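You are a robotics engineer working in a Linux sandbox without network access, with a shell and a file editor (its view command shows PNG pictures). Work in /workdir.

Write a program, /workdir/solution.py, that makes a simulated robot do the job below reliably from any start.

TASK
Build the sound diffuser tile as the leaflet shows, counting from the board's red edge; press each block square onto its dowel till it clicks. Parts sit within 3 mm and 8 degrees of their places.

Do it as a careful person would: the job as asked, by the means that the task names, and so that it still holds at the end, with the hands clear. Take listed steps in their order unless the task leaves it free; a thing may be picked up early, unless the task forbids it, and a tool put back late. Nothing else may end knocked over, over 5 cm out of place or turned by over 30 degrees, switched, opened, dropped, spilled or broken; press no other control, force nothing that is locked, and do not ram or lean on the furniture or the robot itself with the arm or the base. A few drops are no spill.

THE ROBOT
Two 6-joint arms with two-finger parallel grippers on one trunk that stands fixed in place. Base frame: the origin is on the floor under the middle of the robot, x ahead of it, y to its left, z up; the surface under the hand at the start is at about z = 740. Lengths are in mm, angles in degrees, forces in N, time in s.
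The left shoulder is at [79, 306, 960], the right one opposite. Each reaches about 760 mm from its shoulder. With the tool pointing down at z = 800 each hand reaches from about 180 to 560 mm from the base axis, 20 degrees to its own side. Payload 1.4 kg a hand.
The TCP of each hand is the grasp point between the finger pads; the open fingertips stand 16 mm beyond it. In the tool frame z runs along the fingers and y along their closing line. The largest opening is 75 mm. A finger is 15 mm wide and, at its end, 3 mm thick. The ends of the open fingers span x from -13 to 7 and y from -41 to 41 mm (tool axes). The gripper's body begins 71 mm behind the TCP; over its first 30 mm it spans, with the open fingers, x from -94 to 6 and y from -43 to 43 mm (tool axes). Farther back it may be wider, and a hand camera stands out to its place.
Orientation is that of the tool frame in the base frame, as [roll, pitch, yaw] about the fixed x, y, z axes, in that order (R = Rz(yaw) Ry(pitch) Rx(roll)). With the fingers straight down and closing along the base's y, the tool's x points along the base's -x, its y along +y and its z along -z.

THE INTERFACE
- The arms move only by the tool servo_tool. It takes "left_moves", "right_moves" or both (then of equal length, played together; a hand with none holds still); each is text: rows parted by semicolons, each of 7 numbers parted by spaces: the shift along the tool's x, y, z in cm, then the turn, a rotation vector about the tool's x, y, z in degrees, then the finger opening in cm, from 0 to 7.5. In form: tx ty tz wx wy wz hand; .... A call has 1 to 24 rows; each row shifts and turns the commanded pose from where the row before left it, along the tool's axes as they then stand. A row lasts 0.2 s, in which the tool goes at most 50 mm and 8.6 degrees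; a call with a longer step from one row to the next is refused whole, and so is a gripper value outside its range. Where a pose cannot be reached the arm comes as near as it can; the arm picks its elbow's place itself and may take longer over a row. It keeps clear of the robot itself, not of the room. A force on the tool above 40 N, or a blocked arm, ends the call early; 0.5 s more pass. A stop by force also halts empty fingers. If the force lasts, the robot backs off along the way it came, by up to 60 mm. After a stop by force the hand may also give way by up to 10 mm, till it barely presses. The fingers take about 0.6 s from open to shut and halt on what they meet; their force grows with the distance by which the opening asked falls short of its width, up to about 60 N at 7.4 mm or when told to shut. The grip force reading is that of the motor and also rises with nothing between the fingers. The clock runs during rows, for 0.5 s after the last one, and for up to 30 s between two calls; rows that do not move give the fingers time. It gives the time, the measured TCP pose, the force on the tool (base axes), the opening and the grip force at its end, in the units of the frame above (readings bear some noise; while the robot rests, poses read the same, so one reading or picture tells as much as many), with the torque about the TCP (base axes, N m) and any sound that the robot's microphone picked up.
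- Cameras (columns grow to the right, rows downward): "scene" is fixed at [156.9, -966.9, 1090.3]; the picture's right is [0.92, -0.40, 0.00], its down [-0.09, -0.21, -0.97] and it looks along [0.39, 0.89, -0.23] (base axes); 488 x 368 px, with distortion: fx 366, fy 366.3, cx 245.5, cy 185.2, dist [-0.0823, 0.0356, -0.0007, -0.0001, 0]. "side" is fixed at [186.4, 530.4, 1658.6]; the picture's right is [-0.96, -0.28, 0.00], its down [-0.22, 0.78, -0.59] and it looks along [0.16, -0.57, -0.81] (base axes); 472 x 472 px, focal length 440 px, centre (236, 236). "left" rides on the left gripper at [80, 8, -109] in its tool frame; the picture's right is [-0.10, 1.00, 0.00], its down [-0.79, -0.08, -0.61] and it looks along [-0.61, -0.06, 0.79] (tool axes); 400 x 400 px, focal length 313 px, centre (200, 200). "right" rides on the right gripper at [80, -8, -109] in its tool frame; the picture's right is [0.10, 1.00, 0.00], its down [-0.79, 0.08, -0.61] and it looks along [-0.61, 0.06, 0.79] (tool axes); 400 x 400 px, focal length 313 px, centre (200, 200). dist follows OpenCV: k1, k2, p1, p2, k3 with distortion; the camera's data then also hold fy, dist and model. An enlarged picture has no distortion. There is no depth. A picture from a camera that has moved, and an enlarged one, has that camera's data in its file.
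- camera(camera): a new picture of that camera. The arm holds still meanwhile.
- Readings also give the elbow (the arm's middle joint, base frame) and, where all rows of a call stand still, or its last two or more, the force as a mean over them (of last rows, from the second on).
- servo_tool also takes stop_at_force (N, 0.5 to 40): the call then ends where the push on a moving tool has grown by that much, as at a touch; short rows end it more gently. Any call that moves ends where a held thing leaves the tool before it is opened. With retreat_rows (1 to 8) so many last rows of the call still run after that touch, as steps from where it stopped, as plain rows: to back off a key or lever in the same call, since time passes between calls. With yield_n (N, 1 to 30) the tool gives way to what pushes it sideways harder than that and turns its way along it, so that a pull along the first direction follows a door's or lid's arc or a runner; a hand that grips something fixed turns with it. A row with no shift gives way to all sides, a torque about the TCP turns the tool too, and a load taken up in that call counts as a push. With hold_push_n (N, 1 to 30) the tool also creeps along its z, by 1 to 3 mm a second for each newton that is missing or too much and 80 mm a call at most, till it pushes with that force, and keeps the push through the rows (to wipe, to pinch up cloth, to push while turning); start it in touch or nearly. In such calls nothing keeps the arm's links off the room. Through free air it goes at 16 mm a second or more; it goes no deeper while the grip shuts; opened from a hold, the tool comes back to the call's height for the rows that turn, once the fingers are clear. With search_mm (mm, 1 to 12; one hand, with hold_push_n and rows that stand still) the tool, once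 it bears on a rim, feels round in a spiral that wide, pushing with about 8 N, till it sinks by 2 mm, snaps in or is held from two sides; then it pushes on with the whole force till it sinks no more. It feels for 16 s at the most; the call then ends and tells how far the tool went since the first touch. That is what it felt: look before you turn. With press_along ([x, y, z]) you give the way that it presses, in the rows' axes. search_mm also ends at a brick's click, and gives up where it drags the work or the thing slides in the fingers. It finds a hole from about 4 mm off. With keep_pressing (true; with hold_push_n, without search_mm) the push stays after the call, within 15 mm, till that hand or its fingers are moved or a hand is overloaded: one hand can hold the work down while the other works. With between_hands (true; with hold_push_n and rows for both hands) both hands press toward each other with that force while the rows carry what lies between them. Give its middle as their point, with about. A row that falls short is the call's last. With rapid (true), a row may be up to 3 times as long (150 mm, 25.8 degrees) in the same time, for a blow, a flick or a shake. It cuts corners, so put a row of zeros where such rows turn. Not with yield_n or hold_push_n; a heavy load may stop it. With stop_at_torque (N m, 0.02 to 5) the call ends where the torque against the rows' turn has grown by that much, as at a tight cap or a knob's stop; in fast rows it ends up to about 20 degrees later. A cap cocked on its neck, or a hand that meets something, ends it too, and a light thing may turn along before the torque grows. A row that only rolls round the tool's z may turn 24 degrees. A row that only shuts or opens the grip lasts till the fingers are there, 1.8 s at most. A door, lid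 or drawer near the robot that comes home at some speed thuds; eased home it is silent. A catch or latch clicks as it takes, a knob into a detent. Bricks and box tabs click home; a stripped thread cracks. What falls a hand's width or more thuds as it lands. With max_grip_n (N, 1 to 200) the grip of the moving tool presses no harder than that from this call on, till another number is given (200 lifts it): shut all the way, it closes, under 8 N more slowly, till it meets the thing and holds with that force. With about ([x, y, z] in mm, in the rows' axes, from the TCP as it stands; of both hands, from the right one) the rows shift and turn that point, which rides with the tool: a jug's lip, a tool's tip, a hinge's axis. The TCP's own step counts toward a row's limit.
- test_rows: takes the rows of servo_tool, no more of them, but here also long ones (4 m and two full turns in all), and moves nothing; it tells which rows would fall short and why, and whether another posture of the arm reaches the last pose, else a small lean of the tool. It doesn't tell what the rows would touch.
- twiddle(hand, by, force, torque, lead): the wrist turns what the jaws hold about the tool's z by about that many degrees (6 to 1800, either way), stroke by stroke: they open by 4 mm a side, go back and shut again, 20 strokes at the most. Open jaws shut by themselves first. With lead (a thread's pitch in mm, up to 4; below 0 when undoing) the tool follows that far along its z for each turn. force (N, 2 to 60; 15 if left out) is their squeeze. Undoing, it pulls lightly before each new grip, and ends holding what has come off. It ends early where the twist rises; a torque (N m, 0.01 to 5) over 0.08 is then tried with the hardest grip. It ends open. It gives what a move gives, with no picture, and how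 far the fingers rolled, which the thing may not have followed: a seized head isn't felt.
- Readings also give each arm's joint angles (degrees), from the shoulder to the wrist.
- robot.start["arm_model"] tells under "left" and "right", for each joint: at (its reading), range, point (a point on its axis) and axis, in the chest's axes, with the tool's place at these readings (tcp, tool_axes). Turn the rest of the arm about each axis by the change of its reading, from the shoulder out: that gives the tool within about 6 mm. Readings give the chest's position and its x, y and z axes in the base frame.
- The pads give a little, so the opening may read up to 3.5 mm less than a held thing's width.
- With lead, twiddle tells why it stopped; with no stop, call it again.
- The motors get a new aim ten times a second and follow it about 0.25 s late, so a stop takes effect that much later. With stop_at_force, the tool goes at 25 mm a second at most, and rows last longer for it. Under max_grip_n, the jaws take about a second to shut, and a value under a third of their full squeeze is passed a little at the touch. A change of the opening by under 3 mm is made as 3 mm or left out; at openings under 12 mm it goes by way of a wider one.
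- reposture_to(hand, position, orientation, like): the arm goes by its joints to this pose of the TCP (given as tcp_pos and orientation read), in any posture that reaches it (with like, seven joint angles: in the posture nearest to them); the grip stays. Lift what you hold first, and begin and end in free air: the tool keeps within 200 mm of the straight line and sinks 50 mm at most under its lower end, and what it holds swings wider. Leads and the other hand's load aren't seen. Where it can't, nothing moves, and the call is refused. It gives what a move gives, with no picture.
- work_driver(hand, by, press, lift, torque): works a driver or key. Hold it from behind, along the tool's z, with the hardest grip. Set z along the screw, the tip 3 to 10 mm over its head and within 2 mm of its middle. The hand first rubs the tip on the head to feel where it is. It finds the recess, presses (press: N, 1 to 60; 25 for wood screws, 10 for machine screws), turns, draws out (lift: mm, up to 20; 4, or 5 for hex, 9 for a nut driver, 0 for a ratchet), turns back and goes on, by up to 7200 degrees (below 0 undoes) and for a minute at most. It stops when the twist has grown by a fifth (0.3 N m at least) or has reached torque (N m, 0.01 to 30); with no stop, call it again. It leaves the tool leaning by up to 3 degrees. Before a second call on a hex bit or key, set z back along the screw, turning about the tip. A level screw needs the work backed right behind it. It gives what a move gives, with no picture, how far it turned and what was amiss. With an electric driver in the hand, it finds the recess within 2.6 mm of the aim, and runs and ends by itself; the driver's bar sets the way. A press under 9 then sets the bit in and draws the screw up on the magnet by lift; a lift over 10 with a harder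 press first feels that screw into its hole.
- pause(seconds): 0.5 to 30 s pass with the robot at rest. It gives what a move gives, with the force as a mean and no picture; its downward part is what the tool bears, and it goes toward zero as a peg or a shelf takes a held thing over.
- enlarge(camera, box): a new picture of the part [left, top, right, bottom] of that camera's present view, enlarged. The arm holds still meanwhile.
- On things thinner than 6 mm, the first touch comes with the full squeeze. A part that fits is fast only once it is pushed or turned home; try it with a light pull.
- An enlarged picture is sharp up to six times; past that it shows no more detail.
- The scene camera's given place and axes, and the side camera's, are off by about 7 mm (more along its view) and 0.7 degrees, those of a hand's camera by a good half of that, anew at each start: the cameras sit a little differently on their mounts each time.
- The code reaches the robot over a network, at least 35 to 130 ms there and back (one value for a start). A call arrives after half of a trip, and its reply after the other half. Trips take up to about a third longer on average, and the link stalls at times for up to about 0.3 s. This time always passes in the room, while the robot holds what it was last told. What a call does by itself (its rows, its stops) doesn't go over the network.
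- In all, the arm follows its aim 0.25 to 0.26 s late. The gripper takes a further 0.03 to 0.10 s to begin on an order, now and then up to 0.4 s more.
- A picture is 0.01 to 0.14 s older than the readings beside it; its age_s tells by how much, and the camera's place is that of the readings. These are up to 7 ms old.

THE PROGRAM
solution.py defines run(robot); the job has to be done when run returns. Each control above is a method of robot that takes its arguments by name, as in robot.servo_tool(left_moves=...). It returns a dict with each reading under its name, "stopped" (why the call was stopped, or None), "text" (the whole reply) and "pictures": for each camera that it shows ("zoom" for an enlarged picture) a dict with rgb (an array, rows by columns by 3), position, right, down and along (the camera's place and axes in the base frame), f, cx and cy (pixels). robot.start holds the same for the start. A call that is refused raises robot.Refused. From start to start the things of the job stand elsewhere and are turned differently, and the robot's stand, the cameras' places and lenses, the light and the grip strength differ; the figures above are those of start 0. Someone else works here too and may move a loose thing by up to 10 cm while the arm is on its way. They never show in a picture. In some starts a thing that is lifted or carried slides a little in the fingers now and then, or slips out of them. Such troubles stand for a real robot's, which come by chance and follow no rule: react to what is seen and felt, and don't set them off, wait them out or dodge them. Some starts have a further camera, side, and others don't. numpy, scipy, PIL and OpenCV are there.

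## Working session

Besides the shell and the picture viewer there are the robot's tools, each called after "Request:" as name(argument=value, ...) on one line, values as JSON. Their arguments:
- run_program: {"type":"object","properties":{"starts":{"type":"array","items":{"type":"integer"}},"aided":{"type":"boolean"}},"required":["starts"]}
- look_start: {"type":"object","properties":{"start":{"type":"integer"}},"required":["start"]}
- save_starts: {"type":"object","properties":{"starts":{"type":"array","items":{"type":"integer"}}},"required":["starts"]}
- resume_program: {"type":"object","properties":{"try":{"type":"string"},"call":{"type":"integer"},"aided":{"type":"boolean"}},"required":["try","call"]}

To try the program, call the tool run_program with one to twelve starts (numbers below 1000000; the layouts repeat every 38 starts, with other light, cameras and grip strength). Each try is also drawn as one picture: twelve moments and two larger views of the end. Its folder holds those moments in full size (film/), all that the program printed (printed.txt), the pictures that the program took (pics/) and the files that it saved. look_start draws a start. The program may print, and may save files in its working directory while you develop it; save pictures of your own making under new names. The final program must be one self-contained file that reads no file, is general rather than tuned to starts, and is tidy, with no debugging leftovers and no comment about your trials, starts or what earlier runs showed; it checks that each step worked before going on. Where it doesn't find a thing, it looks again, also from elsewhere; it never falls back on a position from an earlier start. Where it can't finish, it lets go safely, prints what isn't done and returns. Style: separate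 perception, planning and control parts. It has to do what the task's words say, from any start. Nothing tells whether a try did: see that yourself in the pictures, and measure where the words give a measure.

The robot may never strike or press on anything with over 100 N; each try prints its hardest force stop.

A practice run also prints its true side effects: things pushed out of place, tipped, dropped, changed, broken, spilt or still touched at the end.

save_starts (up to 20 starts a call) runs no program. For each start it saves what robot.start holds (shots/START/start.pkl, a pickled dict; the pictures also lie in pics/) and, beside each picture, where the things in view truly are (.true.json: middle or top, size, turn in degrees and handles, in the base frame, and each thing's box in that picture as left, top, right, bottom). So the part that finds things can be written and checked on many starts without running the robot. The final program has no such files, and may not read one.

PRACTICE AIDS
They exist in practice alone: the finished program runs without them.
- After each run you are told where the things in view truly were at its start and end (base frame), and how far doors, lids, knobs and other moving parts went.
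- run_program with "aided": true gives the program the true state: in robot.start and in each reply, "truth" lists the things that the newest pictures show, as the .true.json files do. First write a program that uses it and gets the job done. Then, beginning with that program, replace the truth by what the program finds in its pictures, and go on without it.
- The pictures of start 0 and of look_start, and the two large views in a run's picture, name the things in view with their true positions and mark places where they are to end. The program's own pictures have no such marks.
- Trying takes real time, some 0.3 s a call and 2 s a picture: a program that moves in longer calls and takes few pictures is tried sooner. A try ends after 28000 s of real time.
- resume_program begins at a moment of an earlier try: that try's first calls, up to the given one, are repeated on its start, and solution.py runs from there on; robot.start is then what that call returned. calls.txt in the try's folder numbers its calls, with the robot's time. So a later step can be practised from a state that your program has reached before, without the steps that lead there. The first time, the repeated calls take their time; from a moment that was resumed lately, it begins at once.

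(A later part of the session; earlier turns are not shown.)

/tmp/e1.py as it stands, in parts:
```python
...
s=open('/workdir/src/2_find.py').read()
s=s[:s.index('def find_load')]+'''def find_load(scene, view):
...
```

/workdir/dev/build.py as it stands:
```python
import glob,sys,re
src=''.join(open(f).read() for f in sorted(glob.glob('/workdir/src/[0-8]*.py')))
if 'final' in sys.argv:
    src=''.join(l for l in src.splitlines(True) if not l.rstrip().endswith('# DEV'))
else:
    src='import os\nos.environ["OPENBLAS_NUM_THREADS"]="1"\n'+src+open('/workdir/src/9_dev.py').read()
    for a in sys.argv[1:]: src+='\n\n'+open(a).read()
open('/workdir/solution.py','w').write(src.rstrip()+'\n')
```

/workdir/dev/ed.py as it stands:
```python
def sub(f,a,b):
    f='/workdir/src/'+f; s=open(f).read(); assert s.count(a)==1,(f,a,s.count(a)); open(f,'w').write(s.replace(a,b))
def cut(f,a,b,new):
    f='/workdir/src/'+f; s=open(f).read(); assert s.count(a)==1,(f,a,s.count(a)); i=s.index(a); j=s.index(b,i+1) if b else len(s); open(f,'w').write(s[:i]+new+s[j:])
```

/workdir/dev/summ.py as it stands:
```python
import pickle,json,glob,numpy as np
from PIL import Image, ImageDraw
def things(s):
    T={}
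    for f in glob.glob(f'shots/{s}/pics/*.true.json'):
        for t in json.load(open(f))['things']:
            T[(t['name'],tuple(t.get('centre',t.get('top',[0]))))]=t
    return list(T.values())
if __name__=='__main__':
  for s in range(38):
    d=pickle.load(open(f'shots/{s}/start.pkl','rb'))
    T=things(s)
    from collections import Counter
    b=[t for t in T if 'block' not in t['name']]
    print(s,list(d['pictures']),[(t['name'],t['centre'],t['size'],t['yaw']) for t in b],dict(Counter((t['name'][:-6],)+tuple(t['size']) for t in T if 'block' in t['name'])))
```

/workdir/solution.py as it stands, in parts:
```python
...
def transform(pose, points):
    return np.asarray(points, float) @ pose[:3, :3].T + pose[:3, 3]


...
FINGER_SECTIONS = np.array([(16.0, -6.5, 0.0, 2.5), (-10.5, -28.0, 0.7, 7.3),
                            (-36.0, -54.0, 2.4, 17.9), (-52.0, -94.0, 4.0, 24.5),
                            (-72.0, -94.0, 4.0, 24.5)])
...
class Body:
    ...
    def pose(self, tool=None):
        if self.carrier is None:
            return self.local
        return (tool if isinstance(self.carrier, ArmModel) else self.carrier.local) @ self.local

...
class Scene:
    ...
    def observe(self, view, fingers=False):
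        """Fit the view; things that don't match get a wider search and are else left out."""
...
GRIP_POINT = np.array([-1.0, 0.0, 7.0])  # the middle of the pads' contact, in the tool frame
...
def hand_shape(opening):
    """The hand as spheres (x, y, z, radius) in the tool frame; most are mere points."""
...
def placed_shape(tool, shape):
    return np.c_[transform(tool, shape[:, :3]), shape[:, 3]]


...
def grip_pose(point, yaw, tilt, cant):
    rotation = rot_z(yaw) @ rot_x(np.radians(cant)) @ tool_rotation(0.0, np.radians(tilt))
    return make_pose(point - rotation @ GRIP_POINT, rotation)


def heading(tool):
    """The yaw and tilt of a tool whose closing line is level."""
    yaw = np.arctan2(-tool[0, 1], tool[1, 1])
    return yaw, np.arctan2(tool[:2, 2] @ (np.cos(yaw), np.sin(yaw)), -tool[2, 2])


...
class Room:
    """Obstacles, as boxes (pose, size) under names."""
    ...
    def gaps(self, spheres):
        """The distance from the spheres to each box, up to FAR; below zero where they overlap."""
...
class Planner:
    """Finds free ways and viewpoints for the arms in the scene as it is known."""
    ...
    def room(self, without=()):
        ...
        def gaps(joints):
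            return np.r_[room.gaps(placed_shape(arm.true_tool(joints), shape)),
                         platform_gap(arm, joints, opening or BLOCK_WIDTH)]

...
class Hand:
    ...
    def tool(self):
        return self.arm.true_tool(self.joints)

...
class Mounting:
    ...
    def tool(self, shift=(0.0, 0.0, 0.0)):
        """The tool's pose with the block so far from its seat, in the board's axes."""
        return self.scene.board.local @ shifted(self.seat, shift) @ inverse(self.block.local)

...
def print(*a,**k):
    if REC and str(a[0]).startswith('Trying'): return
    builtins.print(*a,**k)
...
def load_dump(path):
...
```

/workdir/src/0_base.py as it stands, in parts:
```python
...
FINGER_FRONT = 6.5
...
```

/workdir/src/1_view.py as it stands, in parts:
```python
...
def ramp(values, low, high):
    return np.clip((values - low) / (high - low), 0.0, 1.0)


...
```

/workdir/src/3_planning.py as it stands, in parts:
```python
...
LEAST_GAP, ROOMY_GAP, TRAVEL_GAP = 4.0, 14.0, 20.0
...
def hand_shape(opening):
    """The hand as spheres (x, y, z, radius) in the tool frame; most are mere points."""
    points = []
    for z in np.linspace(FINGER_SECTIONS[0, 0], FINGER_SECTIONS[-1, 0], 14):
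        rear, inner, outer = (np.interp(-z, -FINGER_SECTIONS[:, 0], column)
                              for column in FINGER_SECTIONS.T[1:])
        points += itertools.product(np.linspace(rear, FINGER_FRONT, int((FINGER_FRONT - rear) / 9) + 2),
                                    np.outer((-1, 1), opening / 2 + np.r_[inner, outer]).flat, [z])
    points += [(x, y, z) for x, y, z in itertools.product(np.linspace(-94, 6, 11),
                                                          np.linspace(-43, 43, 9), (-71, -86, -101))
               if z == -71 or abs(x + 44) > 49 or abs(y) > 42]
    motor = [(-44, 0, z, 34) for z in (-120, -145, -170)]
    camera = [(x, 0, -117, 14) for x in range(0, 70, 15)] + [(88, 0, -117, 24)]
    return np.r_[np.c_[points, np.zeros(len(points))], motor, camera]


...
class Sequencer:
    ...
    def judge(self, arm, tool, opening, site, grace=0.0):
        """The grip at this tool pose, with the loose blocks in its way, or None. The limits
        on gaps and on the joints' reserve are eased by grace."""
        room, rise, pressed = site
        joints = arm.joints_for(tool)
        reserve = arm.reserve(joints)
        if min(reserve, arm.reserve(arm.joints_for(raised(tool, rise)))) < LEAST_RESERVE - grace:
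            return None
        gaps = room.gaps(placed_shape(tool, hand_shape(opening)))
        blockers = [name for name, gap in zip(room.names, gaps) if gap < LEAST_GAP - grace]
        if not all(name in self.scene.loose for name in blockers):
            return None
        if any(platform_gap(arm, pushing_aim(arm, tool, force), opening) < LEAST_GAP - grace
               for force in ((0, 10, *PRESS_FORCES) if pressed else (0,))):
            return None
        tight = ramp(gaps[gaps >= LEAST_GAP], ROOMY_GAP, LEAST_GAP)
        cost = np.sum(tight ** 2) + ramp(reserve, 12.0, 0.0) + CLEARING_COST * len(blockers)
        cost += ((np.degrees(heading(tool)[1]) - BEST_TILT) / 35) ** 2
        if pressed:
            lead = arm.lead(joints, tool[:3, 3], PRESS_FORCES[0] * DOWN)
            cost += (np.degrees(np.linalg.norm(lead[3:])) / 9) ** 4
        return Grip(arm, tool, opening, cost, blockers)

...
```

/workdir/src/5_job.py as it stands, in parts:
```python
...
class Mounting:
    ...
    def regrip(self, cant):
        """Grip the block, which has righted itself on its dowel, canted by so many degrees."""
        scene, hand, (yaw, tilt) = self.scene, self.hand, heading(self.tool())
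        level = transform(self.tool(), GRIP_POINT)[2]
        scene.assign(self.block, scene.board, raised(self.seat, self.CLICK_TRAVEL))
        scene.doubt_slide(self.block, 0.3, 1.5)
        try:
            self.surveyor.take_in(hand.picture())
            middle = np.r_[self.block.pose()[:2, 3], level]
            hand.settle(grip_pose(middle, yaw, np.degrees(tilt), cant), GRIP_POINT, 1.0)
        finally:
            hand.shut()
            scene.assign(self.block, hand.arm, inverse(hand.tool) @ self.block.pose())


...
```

```bash
cd /workdir; python3 dev/build.py; cat > /tmp/g.py <<'EOF'
import sys; sys.path.insert(0,'/workdir')
from solution import *
for f in ('runs/026_start39/dump/001_before.pkl','runs/026_start39/dump/002_before.pkl'):
    sc,v=load_dump(f); sc.observe(v); P=Planner(sc); room=P.room(('unknown',))
    print(np.degrees(heading(v.tool)),v.tool[:3,3],transform(v.tool,GRIP_POINT),'leaflet',sc.leaflet.local[:3,3])
    for o in (38,53):
        S=placed_shape(v.tool,hand_shape(o)); g=room.gaps(S)
        for n,x in zip(room.names,g):
            if x<20:
                r=Room({n:(room.poses[room.names.index(n)],2*room.halves[room.names.index(n)])})
                k=np.argmin([r.gaps(s[None])[0] for s in S])
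                print('  ',o,n,getattr(n,'cell',''),round(x,1),hand_shape(o)[k])
EOF
python3 /tmp/g.py; grep -n "TRANSFER 501" -A22 runs/021_start39/log.txt | cut -c1-200; python3 - <<'EOF'
import cv2
im=cv2.imread('/workdir/runs/026_start39/pics/344_right.png'); im2=cv2.imread('/workdir/runs/026_start39/pics/358_right.png')
import numpy as np
cv2.imwrite('/workdir/view/a.png',np.hstack([cv2.resize((255*(i[120:340,0:220]/255.)**.7).astype(np.uint8),None,fx=3.5,fy=3.5,interpolation=cv2.INTER_CUBIC) for i in (im,im2)]))
EOF
ls runs/027_start39/film
```

```text
[-0.3  9. ] [ 382.7 -109.7  802.5] [ 384.8 -109.8  795.7] leaflet [570.2 -93.3 872.6]
   38 dowels  13.1 [ 6.5 21.5 16.   0. ]
   38 orange block None -0.9 [ 6.5 19.  16.   0. ]
   38 orange block (0, 3) 3.5 [-28.6 -19.7 -11.1   0. ]
   38 beige block (2, 3) 10.9 [  6.5 -22.7   9.2   0. ]
   38 beige block (0, 1) 13.4 [-12.   22.7   9.2   0. ]
   53 dowels  13.0 [ 6.5 29.  16.   0. ]
   53 orange block None 6.6 [ 6.5 26.5 16.   0. ]
   53 orange block (0, 3) 3.5 [-28.6 -27.2 -11.1   0. ]
   53 beige block (2, 3) 10.9 [  6.5 -30.2   9.2   0. ]
   53 beige block (0, 1) 13.3 [-12.   30.2   9.2   0. ]
[1.1 6.9] [ 381.8 -110.1  804.2] [ 383.7 -110.2  797.4] leaflet [570.2 -93.3 872.6]
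   38 dowels  15.3 [ 6.5 21.5 16.   0. ]
   38 orange block None -1.0 [ 6.5 19.  16.   0. ]
   38 orange block (0, 3) 3.9 [-28.6 -26.5 -11.1   0. ]
   38 beige block (2, 3) 10.6 [  6.5 -21.5  16.    0. ]
   38 beige block (0, 1) 15.6 [-12.   22.7   9.2   0. ]
   53 dowels  15.3 [ 6.5 29.  16.   0. ]
   53 orange block None 6.5 [ 6.5 26.5 16.   0. ]
   53 orange block (0, 3) 3.9 [-28.6 -27.2 -11.1   0. ]
   53 beige block (2, 3) 10.6 [  6.5 -26.5  16.    0. ]
   53 beige block (0, 1) 15.6 [-12.   26.7   9.2   0. ]
123:TRANSFER 501.0 262 orange block [215.1 -17.2] right [38.9  8. ] (1, 2) [90.4  8. ]
124-   settle 0 [ 0.  -2.4 -0.2]
125-   settle 0 [-0.1 -1.2  0.1]
126-   destination tile 330 0.84
127-   sight [ 2.4 -0.5 62.4] tile 319 0.84
128-   settle 2 [-1.  -0.8 -2.1]
129-   gate [-2.2  0.  55. ] [ 0.7 -2.2 -9.1]
130-   sight [-1.4 -0.1 35.5] tile 367 0.88
131-   settle 3 [-0.1 -0.6 -0.4]
132-   gate [-2.2 -2.2 30. ] [ 0.2 -2.1 -8.1]
133-   sight [ 0.9 -1.2 16.9] tile 367 0.90
134-   settle 3 [ 0.1 -0.9  0. ]
135-   thread 4.0 [ 0.7 -1.   3.1]
136-   pressed 21.0 5 [-3.4, 0.5, 21.8] [ 0.8 -0.2  0.5]
137-   sight [ 1.  -0.3  0.4] tile 400 0.90
138-   pressed 24.0 5 [-3.5, 3.3, 24.7] [ 0.3 -0.5 -0.4]
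139-   sight [ 1.2 -0.4  0.3] tile 396 0.92
140-   pressed 27.0 5 [-5.7, 3.5, 25.6] [ 0.7  0.1 -0.1]
141-   sight [ 1.1 -0.3 -0.2] tile 398 0.91
142-   pressed 30.0 5 [-5.2, 3.5, 29.4] [ 0.5  0.3 -0.1]
143-   sight [ 0.8  0.1 -0.1] tile 399 0.90
144-SETBACK 569.5 303 the orange block didn't click
145-   destination tile 309 0.89
00_548s.png
01_548s.png
02_578s.png
03_578s.png
04_578s.png
05_578s.png
06_610s.png
07_610s.png
08_610s.png
09_610s.png
10_617s.png
11_617s.png
```

View /workdir/runs/027_start39/film.png

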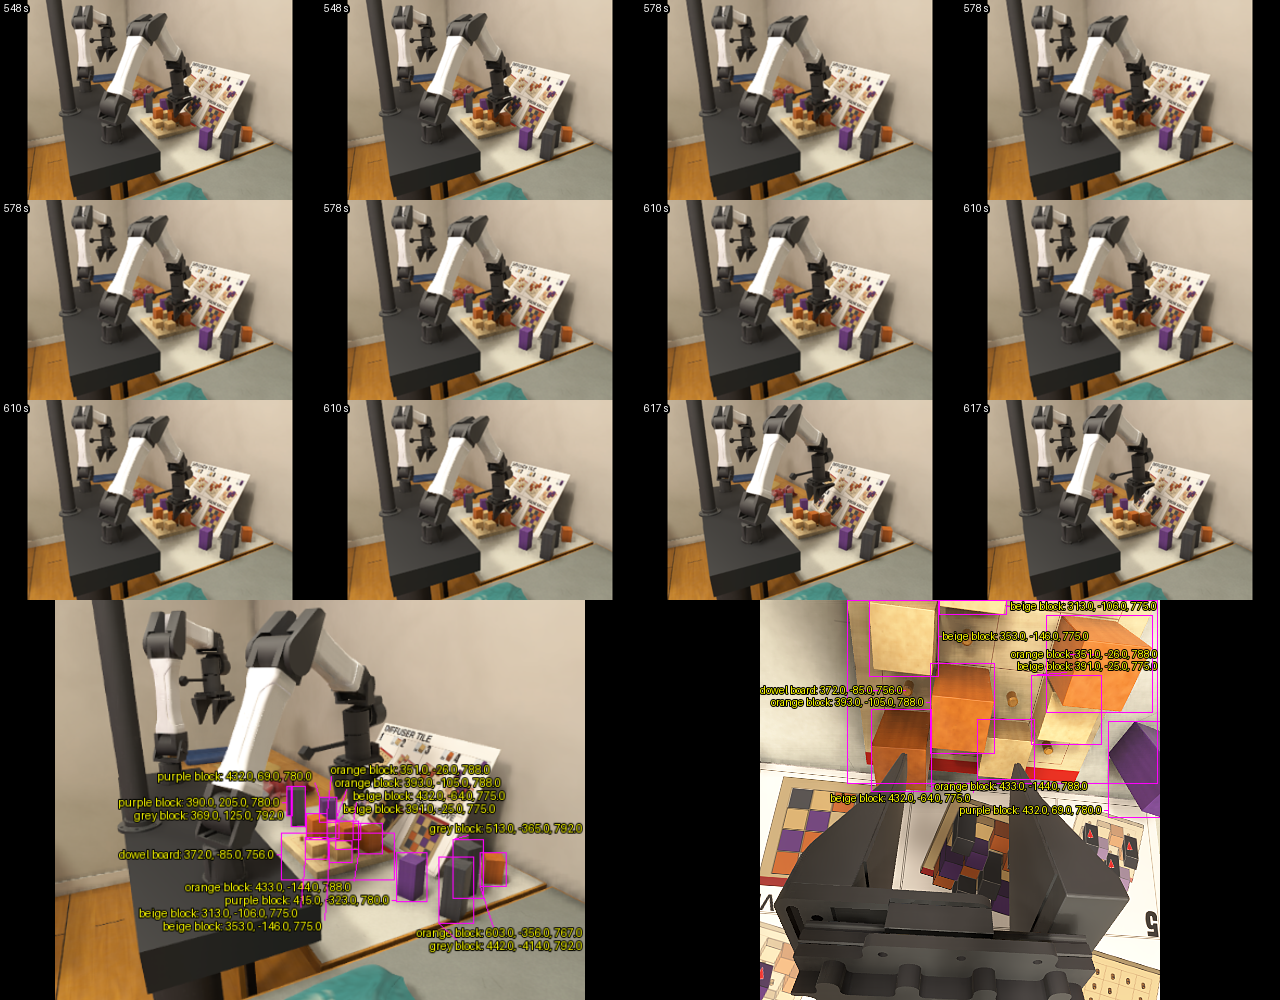

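```bash
cd /workdir; cat > /tmp/g.py <<'EOF'
import sys,glob; sys.path.insert(0,'/workdir')
from solution import *
def dense(o):
    z=np.linspace(16,-52,137); r,i,u=(np.interp(-z,-FINGER_SECTIONS[:,0],c) for c in FINGER_SECTIONS.T[1:])
    return np.vstack([np.c_[r,s*(o/2+y),z,0*z] for s in (-1,1) for y in (i,u)])
for f in ('runs/026_start39/dump/001_before.pkl','runs/026_start39/dump/002_before.pkl','runs/027_start39/dump/001_before.pkl','runs/027_start39/dump/002_before.pkl'):
    sc,v=load_dump(f); sc.observe(v); P=Planner(sc); room=P.room(('unknown',))
    k=[i for i,n in enumerate(room.names) if getattr(n,'cell',0)==(0,3)][0]
    b=[b for b in sc.blocks if b.carrier is sc.board and not b.cell][0]
    off=transform(v.tool,GRIP_POINT)-b.pose()[:3,3]
    print(off,room.gaps(placed_shape(v.tool,hand_shape(53)))[k].round(1),room.gaps(placed_shape(v.tool,dense(53)))[k].round(1))
    for d in (18,12,8):
      T=grip_pose(b.pose()[:3,3]+(0,0,26.5-d),0.01,8,0)
      print('   nominal',d,room.gaps(placed_shape(T,hand_shape(53)))[k].round(1),room.gaps(placed_shape(T,dense(53)))[k].round(1))
print(len(hand_shape(53)))
EOF
python3 /tmp/g.py; cat dev/t2.py
```

```text
[-3.1 -0.6  7.2] 3.5 1.9
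   nominal 18 0.6 -0.8
   nominal 12 2.3 1.7
   nominal 8 5.1 3.8
[-4.2 -0.8  8.9] 3.9 1.9
   nominal 18 0.7 -0.8
   nominal 12 2.4 1.8
   nominal 8 5.2 3.8
[-3.5 -0.6  9.1] 4.8 3.0
   nominal 18 0.6 -0.9
   nominal 12 2.3 1.7
   nominal 8 5.1 3.7
[-5.  -0.1  7.2] 2.5 2.0
   nominal 18 0.8 -0.8
   nominal 12 2.4 1.8
   nominal 8 5.3 3.9
636
import sys; sys.path.insert(0,'/workdir'); sys.path.insert(0,'/workdir/dev')
from solution import *
from summ import things
def scene_of(s):
    st=pickle.load(open(f'shots/{s}/start.pkl','rb')); sc=Scene(st)
    for t in things(s):
        c=np.array(t['centre']); R=rot_z(np.radians(t['yaw']))
        if 'board' in t['name']: c[2]=750; sc.board=Board(make_pose(c,R)); sc.add(sc.board)
        else:
            k=t['name'].split()[0]; c[2]=740+BLOCK_HEIGHTS[k]/2; sc.add(Block(k,make_pose(c,R)))
    ax=rot_z(-np.pi/2)@rot_x(np.pi/2-LEAFLET_LEAN)
    sc.leaflet=Leaflet(make_pose(np.r_[sc.board.local[:2,3]+(135,0),740]+ax[:,1]*148,ax)); sc.add(sc.leaflet)
    # keep the leaflet off the far blocks
    for b in sc.blocks:
        d=b.local[:2,3]-sc.board.local[:2,3]
        if d[0]>120 and abs(b.local[1,3]-sc.leaflet.local[1,3])<262: sc.leaflet.local[1,3]=b.local[1,3]-np.sign(d[1])*262
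    N=dict(P='purple',B='beige',G='grey',O='orange')
    sc.plan={c:N[k] for c,k in zip(CELLS,'PBGOBGOPO-PBGOBG') if k!='-'}
    return sc
if __name__=='__main__':
  for s in map(int,sys.argv[1:]):
    sc=scene_of(s); pl=Planner(sc); sq=Sequencer(sc,pl); out=[]; t0=time.time(); tm=0
    for n in range(40):
        todo=[c for c in sc.plan if not any(b.cell==c for b in sc.blocks)]
        if not todo: break
        kind=min((sc.plan[c] for c in todo),key=BLOCK_HEIGHTS.get)
        t1=time.time(); t=sq.next_transfer(kind,[c for c in todo if sc.plan[c]==kind]); tm=max(tm,time.time()-t1)
        if t is None: out.append('FAIL '+kind+str([b.local[:2,3] for b in sc.loose if b.kind==kind])); break
        out.append(('' if t.cell else '*')+t.block.kind[0]+t.take.arm.side[0].upper()+'%.0f'%np.degrees(heading(t.take.tool)[1]))
        if t.cell: sc.assign(t.block,sc.board,inverse(sc.board.local)@t.target); t.block.cell=t.cell
        else: t.block.local=t.target; t.block.detours+=1
    print(s,' '.join(out),'t%.0f/%.1f'%(time.time()-t0,tm),flush=True)
```

```bash
cd /workdir; cat > /tmp/e.py <<'EOF'
import sys; sys.path.insert(0,'/workdir/dev')
from ed import *
cut('3_planning.py','''    for z in np.linspace(FINGER_SECTIONS[0, 0], FINGER_SECTIONS[-1, 0], 14):''','    points += [(x, y, z) for','''    for level, z in enumerate(np.linspace(FINGER_SECTIONS[0, 0], FINGER_SECTIONS[-1, 0], 40)):
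        rear, inner, outer = (np.interp(-z, -FINGER_SECTIONS[:, 0], column)
                              for column in FINGER_SECTIONS.T[1:])
        count = 1 if level % 3 else int((FINGER_FRONT - rear) / 9) + 2  # the slanted edge is densest
        points += itertools.product(np.linspace(rear - 1.5, FINGER_FRONT, count),
                                    np.outer((-1, 1), opening / 2 + np.r_[inner, outer]).flat, [z])
''')
sub('3_planning.py','''        tight = ramp(gaps[gaps >= LEAST_GAP], ROOMY_GAP, LEAST_GAP)
        cost = np.sum(tight ** 2) +''','''        tight = np.maximum(ROOMY_GAP - gaps[gaps >= LEAST_GAP - grace], 0) / (ROOMY_GAP - LEAST_GAP)
        cost = np.sum(tight ** 2 + tight ** 8) +''')
EOF
python3 /tmp/e.py; python3 dev/build.py; (python3 dev/t2.py $(seq 0 18) > /tmp/t2a.txt 2>&1 &) ; timeout 570 python3 dev/t2.py $(seq 19 37) > /tmp/t2b.txt 2>&1; cat /tmp/t2a.txt /tmp/t2b.txt
```

```text
0 bR15 bR15 bR15 *bL28 bR8 oR15 oR8 oR22 *gR22 *oR58 oR8 pR22 *pL15 pR15 *gL22 *pR40 pR8 gR22 gR22 gL28 gR15 t43/7.8
1 bR15 bR0 bL22 *gR15 bR-10 oR15 oR8 oR8 oR40 pL15 pR8 pL22 gR15 gR8 gL15 gL22 t18/2.5
2 bR15 bR15 bR22 *bL8 bR8 oR15 oR15 oL15 oL0 pL15 pR8 pL28 gR15 gR22 gL15 gL22 t17/2.5
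3 bR15 bR22 bL22 bR8 oR15 oL15 oR8 oL8 pL15 pR8 pR8 gR15 gL28 gL15 gR45 t17/2.4
4 bR15 bR15 bR28 bL34 oR15 oR8 oR15 oL28 pR15 pR22 *pL22 pR28 gR15 gR22 gL22 gR8 t20/3.4
5 bR15 bR15 bR28 bL15 oR15 oL15 oR8 oL8 pL22 pR8 pL34 gR15 gR15 gL15 gR22 t16/2.2
6 bR15 bR15 bR8 bL22 oR15 oR15 oL15 oR28 pL15 pR8 pL28 gR15 gR22 gL15 gL22 t16/2.3
7 bL15 bR15 bL8 bR15 oL22 oL28 oL15 oL8 pL22 pL15 pR28 gL28 gL34 gR22 gR34 t16/2.3
8 bR22 bR8 *bL15 bR15 bL28 oR15 oR8 oR22 oL34 pR22 pR15 *pL15 pR8 gR22 gR22 gL22 gR40 t18/2.1
9 bR22 bR28 bR34 bR8 oR15 oR8 oL28 oR34 pR28 *pL15 pR15 *pL28 pR8 gR28 gR28 gR15 *gL40 gR15 t29/7.3
10 bR22 bL22 bR22 bL15 oR15 oR8 oL8 oR34 pL22 pR8 pL28 gR28 gR28 gL15 gL28 t18/2.3
11 bR15 bR15 bR22 *bL45 bR8 oR15 oR15 oR8 oR28 pR22 pL28 *gR34 pR22 gR22 gR15 gR22 gR34 t20/2.7
12 bR22 bR22 bR8 bR8 oR15 oR8 oL15 oR34 pL22 pR8 pR22 gR28 gR28 gL15 gL28 t17/2.2
13 bR15 bR8 bL15 bL22 oR15 oL15 oR8 oL0 pL15 pR8 pL28 gR15 gR15 *gL50 gR15 gR40 t23/5.2
14 bR15 bR15 bR15 bR34 oR15 oR15 oR8 oR34 pR28 pR8 *pL15 pR22 gR22 gR22 gL22 *gL50 gR22 t30/12.4
15 bR15 bR8 bR15 *gR22 bR34 oR15 oR8 oR22 oL28 pR22 pR8 *pL40 pR8 gR15 gR22 gL22 gR34 t26/9.3
16 bL15 bR0 bR0 bR0 oR15 oR8 oL15 oL15 pL15 pR8 pL15 gR15 gR15 gL15 gL15 t20/2.9
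17 bL22 bL22 bR15 bR8 oR34 oR22 oL8 oL0 pL22 pR15 pL40 gL34 gL34 gR22 gR22 t30/4.5
18 bR15 bR8 bR15 bR8 oR15 oR8 oR15 oR28 pR15 pR8 *pL22 pR8 gR15 gR28 gL22 gR15 t35/4.2
19 bR22 bR28 bR8 bL34 oR22 oR15 *oL54 oR15 *oL22 oR8 pR28 pR28 *gR22 pR28 gR28 gR28 gL28 gR15 t19/4.0
20 bR22 bR22 bR15 *bL50 bR15 oR22 oR15 oR28 *oL15 oR34 pR28 pR15 *pL15 pR28 gR28 gR28 gL40 gR40 t28/6.2
21 bR22 bL28 bR8 bL34 oR15 oR8 oL22 oL28 pL22 pR8 pL28 gR28 gR28 gL22 gR22 t16/2.1
22 bR22 bR28 *gL22 *bL34 bR15 *gR15 *gR45 bR22 oR22 oR15 oR15 *oL50 oR8 pR28 pR28 pR15 gR28 gR28 gL34 gR34 t29/10.0
23 bL34 bL22 bR0 bL15 oR28 oR34 oL15 *oR59 oR34 pL34 pR28 *pL54 pR22 gR40 gL40 gL15 gR22 t32/14.6
24 bR15 bR22 *oL15 bR22 *bR50 bR8 oR15 oR15 oR8 oL15 pR28 pR8 pR8 gR15 gR8 gL15 gR34 t21/3.5
25 bL28 bR22 bL0 bR15 oR34 oL28 oL8 oR34 pL34 pL28 pL28 gL40 gL34 gR22 *gR34 gL15 t15/1.7
26 bL15 bL15 bL0 bL22 oR22 oL28 oL15 oR28 pR22 pL15 pR28 gL34 gL34 gR22 gR28 t16/2.2
27 bL15 bR15 bR0 *bL8 bR22 oR15 oR15 oL15 oL8 pL15 pR8 pL28 gR15 gR15 gR15 gL28 t19/2.5
28 bR22 bR22 bR8 bL15 oR15 oL15 oR8 oL28 pL28 pR8 pL34 gR28 gR28 gL15 *gL50 gR8 t29/11.8
29 bR15 bR8 bR8 bR0 oR8 oL15 oR8 oL8 pL15 pR8 pL28 gR15 gR22 gL15 gL28 t19/3.0
30 bL15 bL15 bL8 bR15 oR22 oR22 oL15 oL8 pR15 pL15 pL28 gL28 gL34 gR22 gR28 t16/2.3
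31 bR15 bR15 bR0 bL15 oR15 oR8 oL0 oL22 pL15 *pR54 pR8 pL28 gR15 gR22 gR15 gL22 t22/5.3
32 bR15 bR15 bR28 bL22 oR15 oL15 *oL50 oR8 *gR15 oR34 pR22 pR8 pR28 gR22 gR22 gL22 gR22 t20/2.9
33 bR15 bR8 bR15 *gR15 bR22 oR15 oR8 oL22 oR22 pR22 pR8 pR8 gR22 gR22 gL28 gR8 t16/2.0
34 bR15 bR8 bR8 bL22 oR15 oR8 oL22 oL8 pL15 pR8 pL28 gR15 gR22 gL15 gL22 t16/2.3
35 bR15 bR15 bR34 *oL34 *bL0 bR0 oR15 oR8 oR15 oL15 pL15 pR8 pL22 gR15 gR15 gR22 gL15 t22/2.6
36 bL22 bL0 bR15 bR15 oR22 oL28 oL15 *oR54 oR22 pL22 pR22 pL28 gR34 gL28 gL22 gL15 t44/19.4
37 bR34 bL22 bR15 bR22 oR22 oR22 oL15 oL15 pL34 pR22 pL34 gR34 gR34 gL22 *gL50 gR22 t48/21.4
```

```bash
cd /workdir; python3 - <<'EOF'
import sys; sys.path.insert(0,'/workdir/dev')
from ed import *
sub('5_job.py','cant), GRIP_POINT, 1.0)','cant), GRIP_POINT, 1.5)')
EOF
python3 dev/build.py
```

```text
(no output)
```

Request:
run_program(starts=[76,77,79,84,86,89,91,99], aided=true)

```text
start 76: the program ran to its end; ended at 1135 s after 611 calls; force stops 0; side effects: none; picture: runs/028_start76/film.png
truly, at the start (base frame, mm): dowel board middle [497.0, -151.0, 756.0], turned -87.0 degrees; purple block middle [517.0, 137.0, 780.0], turned 21.0 degrees; beige block middle [607.0, 126.0, 755.0], turned -48.0 degrees; grey block middle [385.0, -440.0, 792.0], turned 100.0 degrees; orange block middle [763.0, -428.0, 767.0], turned -39.0 degrees; beige block middle [367.0, -326.0, 755.0], turned -92.0 degrees; grey block middle [355.0, 53.0, 792.0], turned 56.0 degrees; orange block middle [348.0, -54.0, 767.0], turned 100.0 degrees; purple block middle [453.0, -378.0, 780.0], turned -151.0 degrees; orange block middle [432.0, 34.0, 767.0], turned -122.0 degrees; purple block middle [586.0, 30.0, 780.0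], turned 105.0 degrees; beige block middle [353.0, -192.0, 755.0], turned 79.0 degrees; grey block middle [575.0, -377.0, 792.0], turned -7.0 degrees; orange block middle [495.0, -297.0, 767.0], turned -114.0 degrees; beige block middle [432.0, -296.0, 755.0], turned 102.0 degrees; grey block middle [520.0, 44.0, 792.0], turned 172.0 degrees
truly, at the end (base frame, mm): dowel board middle [496.0, -152.0, 756.0], turned -87.0 degrees; purple block middle [519.0, -210.0, 800.0], turned 3.0 degrees; beige block middle [437.0, -175.0, 775.0], turned 3.0 degrees; grey block middle [557.0, -168.0, 813.0], turned 93.0 degrees; orange block middle [435.0, -135.0, 788.0], turned -177.0 degrees; beige block middle [513.0, -91.0, 775.0], turned 93.0 degrees; grey block middle [440.0, -215.0, 813.0], turned -87.0 degrees; orange block middle [517.0, -171.0, 788.0], turned -177.0 degrees; purple block middle [553.0, -88.0, 800.0], turned -177.0 degrees; orange block middle [473.0, -93.0, 788.0], turned 93.0 degrees; purple block middle [477.0, -173.0, 800.0], turned -178.0 degrees; beige block middle [555.0, -128.0, 775.0], turned 3.0 degrees; grey block middle [515.0, -131.0, 813.0], turned 2.0 degrees; orange block middle [559.0, -208.0, 788.0], turned -177.0 degrees; beige block middle [480.0, -213.0, 775.0], turned -177.0 degrees; grey block middle [433.0, -95.0, 813.0], turned 92.0 degrees
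The tile is built: every block clicked onto its dowel.

start 77: the program ran to its end; ended at 1057 s after 598 calls; force stops 0; side effects: none; picture: runs/028_start77/film.png
truly, at the start (base frame, mm): dowel board middle [372.0, -85.0, 756.0], turned -89.0 degrees; purple block middle [390.0, 205.0, 780.0], turned 153.0 degrees; beige block middle [223.0, -190.0, 755.0], turned 51.0 degrees; grey block middle [304.0, -280.0, 792.0], turned -87.0 degrees; orange block middle [603.0, -356.0, 767.0], turned -127.0 degrees; beige block middle [422.0, -248.0, 755.0], turned -129.0 degrees; grey block middle [369.0, 125.0, 792.0], turned 155.0 degrees; orange block middle [303.0, 61.0, 767.0], turned -20.0 degrees; purple block middle [415.0, -323.0, 780.0], turned 20.0 degrees; orange block middle [219.0, -14.0, 767.0], turned -50.0 degrees; purple block middle [432.0, 69.0, 780.0], turned -13.0 degrees; beige block middle [212.0, -308.0, 755.0], turned 85.0 degrees; grey block middle [442.0, -414.0, 792.0], turned 116.0 degrees; orange block middle [351.0, -360.0, 767.0], turned 164.0 degrees; beige block middle [490.0, 184.0, 755.0], turned 49.0 degrees; grey block middle [225.0, 161.0, 792.0], turned -30.0 degrees
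truly, at the end (base frame, mm): dowel board middle [372.0, -85.0, 756.0], turned -89.0 degrees; purple block middle [431.0, -24.0, 800.0], turned -89.0 degrees; beige block middle [391.0, -25.0, 775.0], turned 91.0 degrees; grey block middle [391.0, -65.0, 813.0], turned -89.0 degrees; orange block middle [311.0, -66.0, 788.0], turned -89.0 degrees; beige block middle [431.0, -64.0, 775.0], turned -89.0 degrees; grey block middle [311.0, -26.0, 813.0], turned -89.0 degrees; orange block middle [433.0, -144.0, 788.0], turned -89.0 degrees; purple block middle [393.0, -145.0, 800.0], turned 1.0 degrees; orange block middle [392.0, -105.0, 788.0], turned 1.0 degrees; purple block middle [352.0, -106.0, 800.0], turned 0.0 degrees; beige block middle [353.0, -146.0, 775.0], turned -90.0 degrees; grey block middle [432.0, -104.0, 813.0], turned -180.0 degrees; orange block middle [351.0, -26.0, 788.0], turned -89.0 degrees; beige block middle [312.0, -106.0, 775.0], turned -179.0 degrees; grey block middle [313.0, -146.0, 813.0], turned 0.0 degrees
The tile is built: every block clicked onto its dowel.

start 79: the program ran to its end; ended at 1049 s after 556 calls; force stops 0; side effects: none; picture: runs/028_start79/film.png
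truly, at the start (base frame, mm): dowel board middle [393.0, -93.0, 756.0], turned -85.0 degrees; purple block middle [295.0, 64.0, 780.0], turned 39.0 degrees; beige block middle [524.0, 205.0, 755.0], turned 131.0 degrees; grey block middle [654.0, -381.0, 792.0], turned -168.0 degrees; orange block middle [379.0, -253.0, 767.0], turned -125.0 degrees; beige block middle [477.0, -248.0, 755.0], turned 135.0 degrees; grey block middle [460.0, 78.0, 792.0], turned -7.0 degrees; orange block middle [275.0, 173.0, 767.0], turned -132.0 degrees; purple block middle [266.0, -253.0, 780.0], turned -52.0 degrees; orange block middle [395.0, 56.0, 767.0], turned -109.0 degrees; purple block middle [351.0, 133.0, 780.0], turned 64.0 degrees; beige block middle [239.0, -130.0, 755.0], turned 91.0 degrees; grey block middle [470.0, -314.0, 792.0], turned 170.0 degrees; orange block middle [343.0, -341.0, 767.0], turned -135.0 degrees; beige block middle [243.0, -10.0, 755.0], turned -82.0 degrees; grey block middle [413.0, 232.0, 792.0], turned 45.0 degrees
truly, at the end (base frame, mm): dowel board middle [393.0, -95.0, 756.0], turned -84.0 degrees; purple block middle [418.0, -152.0, 800.0], turned 96.0 degrees; beige block middle [379.0, -156.0, 775.0], turned 96.0 degrees; grey block middle [339.0, -160.0, 813.0], turned -85.0 degrees; orange block middle [458.0, -148.0, 788.0], turned -84.0 degrees; beige block middle [335.0, -121.0, 775.0], turned -174.0 degrees; grey block middle [410.0, -73.0, 813.0], turned 5.0 degrees; orange block middle [331.0, -81.0, 788.0], turned 95.0 degrees; purple block middle [446.0, -29.0, 800.0], turned 6.0 degrees; orange block middle [367.0, -37.0, 788.0], turned 6.0 degrees; purple block middle [375.0, -116.0, 800.0], turned 6.0 degrees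; beige block middle [450.0, -69.0, 775.0], turned 96.0 degrees; grey block middle [454.0, -108.0, 813.0], turned -84.0 degrees; orange block middle [414.0, -112.0, 788.0], turned 6.0 degrees; beige block middle [406.0, -33.0, 775.0], turned -174.0 degrees; grey block middle [327.0, -41.0, 813.0], turned 6.0 degrees
The tile is built: every block clicked onto its dowel.

start 84: the program ran to its end; ended at 1147 s after 637 calls; force stops 0; side effects: none; picture: runs/028_start84/film.png
truly, at the start (base frame, mm): dowel board middle [472.0, -113.0, 756.0], turned -86.0 degrees; purple block middle [567.0, 182.0, 780.0], turned -85.0 degrees; beige block middle [338.0, 231.0, 755.0], turned -131.0 degrees; grey block middle [353.0, -361.0, 792.0], turned -46.0 degrees; orange block middle [314.0, -291.0, 767.0], turned 70.0 degrees; beige block middle [311.0, -167.0, 755.0], turned -36.0 degrees; grey block middle [438.0, 213.0, 792.0], turned -151.0 degrees; orange block middle [313.0, 155.0, 767.0], turned 55.0 degrees; purple block middle [510.0, -307.0, 780.0], turned 80.0 degrees; orange block middle [653.0, 183.0, 767.0], turned -13.0 degrees; purple block middle [423.0, 51.0, 780.0], turned -61.0 degrees; beige block middle [379.0, 118.0, 755.0], turned -77.0 degrees; grey block middle [676.0, -364.0, 792.0], turned 109.0 degrees; orange block middle [446.0, -303.0, 767.0], turned 8.0 degrees; beige block middle [519.0, 113.0, 755.0], turned -59.0 degrees; grey block middle [328.0, -83.0, 792.0], turned -82.0 degrees
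truly, at the end (base frame, mm): dowel board middle [471.0, -112.0, 756.0], turned -85.0 degrees; purple block middle [526.0, -47.0, 800.0], turned -85.0 degrees; beige block middle [486.0, -51.0, 775.0], turned -177.0 degrees; grey block middle [489.0, -90.0, 813.0], turned 94.0 degrees; orange block middle [492.0, -130.0, 788.0], turned 95.0 degrees; beige block middle [456.0, -173.0, 775.0], turned -176.0 degrees; grey block middle [406.0, -57.0, 813.0], turned -175.0 degrees; orange block middle [536.0, -167.0, 788.0], turned 95.0 degrees; purple block middle [496.0, -170.0, 800.0], turned 94.0 degrees; orange block middle [409.0, -97.0, 788.0], turned 5.0 degrees; purple block middle [453.0, -134.0, 800.0], turned 94.0 degrees; beige block middle [529.0, -87.0, 775.0], turned -85.0 degrees; grey block middle [416.0, -177.0, 813.0], turned -173.0 degrees; orange block middle [446.0, -54.0, 788.0], turned 4.0 degrees; beige block middle [413.0, -137.0, 775.0], turned -85.0 degrees; grey block middle [532.0, -127.0, 813.0], turned -85.0 degrees
The tile is built: every block clicked onto its dowel.

start 86: the program ran to its end; ended at 986 s after 525 calls; force stops 0; side effects: none; picture: runs/028_start86/film.png
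truly, at the start (base frame, mm): dowel board middle [465.0, -40.0, 756.0], turned -90.0 degrees; purple block middle [405.0, 193.0, 780.0], turned 99.0 degrees; beige block middle [427.0, 255.0, 755.0], turned -25.0 degrees; grey block middle [458.0, -316.0, 792.0], turned -124.0 degrees; orange block middle [317.0, -300.0, 767.0], turned -40.0 degrees; beige block middle [522.0, -229.0, 755.0], turned 24.0 degrees; grey block middle [330.0, 263.0, 792.0], turned -136.0 degrees; orange block middle [338.0, 179.0, 767.0], turned -50.0 degrees; purple block middle [545.0, -303.0, 780.0], turned -144.0 degrees; orange block middle [314.0, -137.0, 767.0], turned -43.0 degrees; purple block middle [320.0, -3.0, 780.0], turned 25.0 degrees; beige block middle [387.0, -306.0, 755.0], turned -4.0 degrees; grey block middle [408.0, -226.0, 792.0], turned -6.0 degrees; orange block middle [346.0, -228.0, 767.0], turned -112.0 degrees; beige block middle [408.0, 123.0, 755.0], turned 18.0 degrees; grey block middle [533.0, 192.0, 792.0], turned 142.0 degrees
truly, at the end (base frame, mm): dowel board middle [464.0, -40.0, 756.0], turned -90.0 degrees; purple block middle [525.0, 20.0, 800.0], turned 89.0 degrees; beige block middle [485.0, 20.0, 775.0], turned 179.0 degrees; grey block middle [524.0, -60.0, 813.0], turned -179.0 degrees; orange block middle [484.0, -60.0, 788.0], turned 90.0 degrees; beige block middle [524.0, -20.0, 775.0], turned 90.0 degrees; grey block middle [484.0, -20.0, 813.0], turned -180.0 degrees; orange block middle [404.0, -20.0, 788.0], turned -91.0 degrees; purple block middle [444.0, -60.0, 800.0], turned -91.0 degrees; orange block middle [524.0, -100.0, 788.0], turned 0.0 degrees; purple block middle [484.0, -100.0, 800.0], turned 90.0 degrees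; beige block middle [444.0, -100.0, 775.0], turned -1.0 degrees; grey block middle [404.0, -100.0, 813.0], turned 91.0 degrees; orange block middle [445.0, 20.0, 788.0], turned -91.0 degrees; beige block middle [404.0, -60.0, 775.0], turned -1.0 degrees; grey block middle [405.0, 20.0, 813.0], turned 0.0 degrees
The tile is built: every block clicked onto its dowel.

start 89: the program ran to its end; ended at 1094 s after 580 calls; force stops 0; side effects: none; picture: runs/028_start89/film.png
truly, at the start (base frame, mm): dowel board middle [404.0, -48.0, 756.0], turned -94.0 degrees; purple block middle [283.0, 264.0, 780.0], turned -32.0 degrees; beige block middle [349.0, 190.0, 755.0], turned -14.0 degrees; grey block middle [253.0, -48.0, 792.0], turned -67.0 degrees; orange block middle [271.0, -340.0, 767.0], turned 20.0 degrees; beige block middle [448.0, -266.0, 755.0], turned 115.0 degrees; grey block middle [609.0, 248.0, 792.0], turned -76.0 degrees; orange block middle [268.0, 171.0, 767.0], turned -96.0 degrees; purple block middle [294.0, -209.0, 780.0], turned -140.0 degrees; orange block middle [243.0, 67.0, 767.0], turned 102.0 degrees; purple block middle [486.0, 152.0, 780.0], turned 124.0 degrees; beige block middle [486.0, -339.0, 755.0], turned -15.0 degrees; grey block middle [617.0, -264.0, 792.0], turned 106.0 degrees; orange block middle [333.0, -281.0, 767.0], turned -86.0 degrees; beige block middle [468.0, 248.0, 755.0], turned 14.0 degrees; grey block middle [337.0, 124.0, 792.0], turned 78.0 degrees
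truly, at the end (base frame, mm): dowel board middle [405.0, -48.0, 756.0], turned -94.0 degrees; purple block middle [384.0, -66.0, 800.0], turned -95.0 degrees; beige block middle [344.0, -63.0, 775.0], turned 175.0 degrees; grey block middle [463.0, -73.0, 813.0], turned -5.0 degrees; orange block middle [423.0, -69.0, 788.0], turned 85.0 degrees; beige block middle [466.0, -33.0, 775.0], turned 175.0 degrees; grey block middle [350.0, 16.0, 813.0], turned -94.0 degrees; orange block middle [347.0, -23.0, 788.0], turned 85.0 degrees; purple block middle [420.0, -109.0, 800.0], turned -95.0 degrees; orange block middle [390.0, 13.0, 788.0], turned 175.0 degrees; purple block middle [470.0, 7.0, 800.0], turned -4.0 degrees; beige block middle [430.0, 10.0, 775.0], turned 175.0 degrees; grey block middle [341.0, -103.0, 813.0], turned 174.0 degrees; orange block middle [460.0, -112.0, 788.0], turned 86.0 degrees; beige block middle [380.0, -106.0, 775.0], turned -95.0 degrees; grey block middle [427.0, -30.0, 813.0], turned 85.0 degrees
The tile is built: every block clicked onto its dowel.

start 91: the program ran to its end; ended at 1051 s after 588 calls; force stops 0; side effects: none; picture: runs/028_start91/film.png
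truly, at the start (base frame, mm): dowel board middle [465.0, -140.0, 756.0], turned -90.0 degrees; purple block middle [608.0, 127.0, 780.0], turned 16.0 degrees; beige block middle [355.0, 18.0, 755.0], turned 96.0 degrees; grey block middle [321.0, -158.0, 792.0], turned -17.0 degrees; orange block middle [405.0, -429.0, 767.0], turned 144.0 degrees; beige block middle [313.0, -278.0, 755.0], turned -1.0 degrees; grey block middle [525.0, 106.0, 792.0], turned -106.0 degrees; orange block middle [457.0, 129.0, 767.0], turned -31.0 degrees; purple block middle [355.0, -356.0, 780.0], turned -163.0 degrees; orange block middle [321.0, 85.0, 767.0], turned -61.0 degrees; purple block middle [317.0, 184.0, 780.0], turned 72.0 degrees; beige block middle [437.0, -322.0, 755.0], turned -112.0 degrees; grey block middle [634.0, -429.0, 792.0], turned 11.0 degrees; orange block middle [547.0, -389.0, 767.0], turned -167.0 degrees; beige block middle [528.0, 27.0, 755.0], turned -36.0 degrees; grey block middle [454.0, 37.0, 792.0], turned -151.0 degrees
truly, at the end (base frame, mm): dowel board middle [465.0, -140.0, 756.0], turned -90.0 degrees; purple block middle [445.0, -160.0, 800.0], turned 89.0 degrees; beige block middle [525.0, -120.0, 775.0], turned 90.0 degrees; grey block middle [525.0, -160.0, 813.0], turned 2.0 degrees; orange block middle [485.0, -160.0, 788.0], turned 179.0 degrees; beige block middle [445.0, -200.0, 775.0], turned 0.0 degrees; grey block middle [405.0, -80.0, 813.0], turned -90.0 degrees; orange block middle [405.0, -120.0, 788.0], turned -91.0 degrees; purple block middle [485.0, -200.0, 800.0], turned -91.0 degrees; orange block middle [525.0, -200.0, 788.0], turned 0.0 degrees; purple block middle [525.0, -80.0, 800.0], turned 90.0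 degrees; beige block middle [485.0, -80.0, 775.0], turned -90.0 degrees; grey block middle [405.0, -200.0, 813.0], turned 90.0 degrees; orange block middle [445.0, -80.0, 788.0], turned -91.0 degrees; beige block middle [405.0, -160.0, 775.0], turned 0.0 degrees; grey block middle [485.0, -120.0, 813.0], turned 89.0 degrees
The tile is built: every block clicked onto its dowel.

start 99: the program ran to its end; ended at 1048 s after 579 calls; force stops 0; side effects: none; picture: runs/028_start99/film.png
truly, at the start (base frame, mm): dowel board middle [524.0, -4.0, 756.0], turned -86.0 degrees; purple block middle [365.0, 255.0, 780.0], turned 94.0 degrees; beige block middle [425.0, 228.0, 755.0], turned -98.0 degrees; grey block middle [368.0, -319.0, 792.0], turned -159.0 degrees; orange block middle [762.0, -205.0, 767.0], turned -13.0 degrees; beige block middle [449.0, 145.0, 755.0], turned -92.0 degrees; grey block middle [583.0, 261.0, 792.0], turned -26.0 degrees; orange block middle [440.0, 297.0, 767.0], turned 74.0 degrees; purple block middle [366.0, -91.0, 780.0], turned -104.0 degrees; orange block middle [380.0, 83.0, 767.0], turned 173.0 degrees; purple block middle [719.0, 307.0, 780.0], turned 148.0 degrees; beige block middle [446.0, -200.0, 755.0], turned 51.0 degrees; grey block middle [543.0, -219.0, 792.0], turned 110.0 degrees; orange block middle [643.0, -223.0, 767.0], turned -19.0 degrees; beige block middle [553.0, 176.0, 755.0], turned 37.0 degrees; grey block middle [376.0, 156.0, 792.0], turned -3.0 degrees
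truly, at the end (base frame, mm): dowel board middle [522.0, -4.0, 756.0], turned -86.0 degrees; purple block middle [577.0, 61.0, 800.0], turned 94.0 degrees; beige block middle [537.0, 58.0, 775.0], turned -86.0 degrees; grey block middle [583.0, -19.0, 813.0], turned -176.0 degrees; orange block middle [461.0, 12.0, 788.0], turned -86.0 degrees; beige block middle [464.0, -28.0, 775.0], turned -176.0 degrees; grey block middle [540.0, 18.0, 813.0], turned -175.0 degrees; orange block middle [498.0, 55.0, 788.0], turned 94.0 degrees; purple block middle [546.0, -62.0, 800.0], turned -87.0 degrees; orange block middle [586.0, -59.0, 788.0], turned 94.0 degrees; purple block middle [504.0, -25.0, 800.0], turned 94.0 degrees; beige block middle [507.0, -65.0, 775.0], turned -86.0 degrees; grey block middle [467.0, -68.0, 813.0], turned -176.0 degrees; orange block middle [543.0, -22.0, 788.0], turned 4.0 degrees; beige block middle [580.0, 21.0, 775.0], turned 4.0 degrees; grey block middle [458.0, 52.0, 813.0], turned -86.0 degrees
The tile is built: every block clicked onto its dowel.
```

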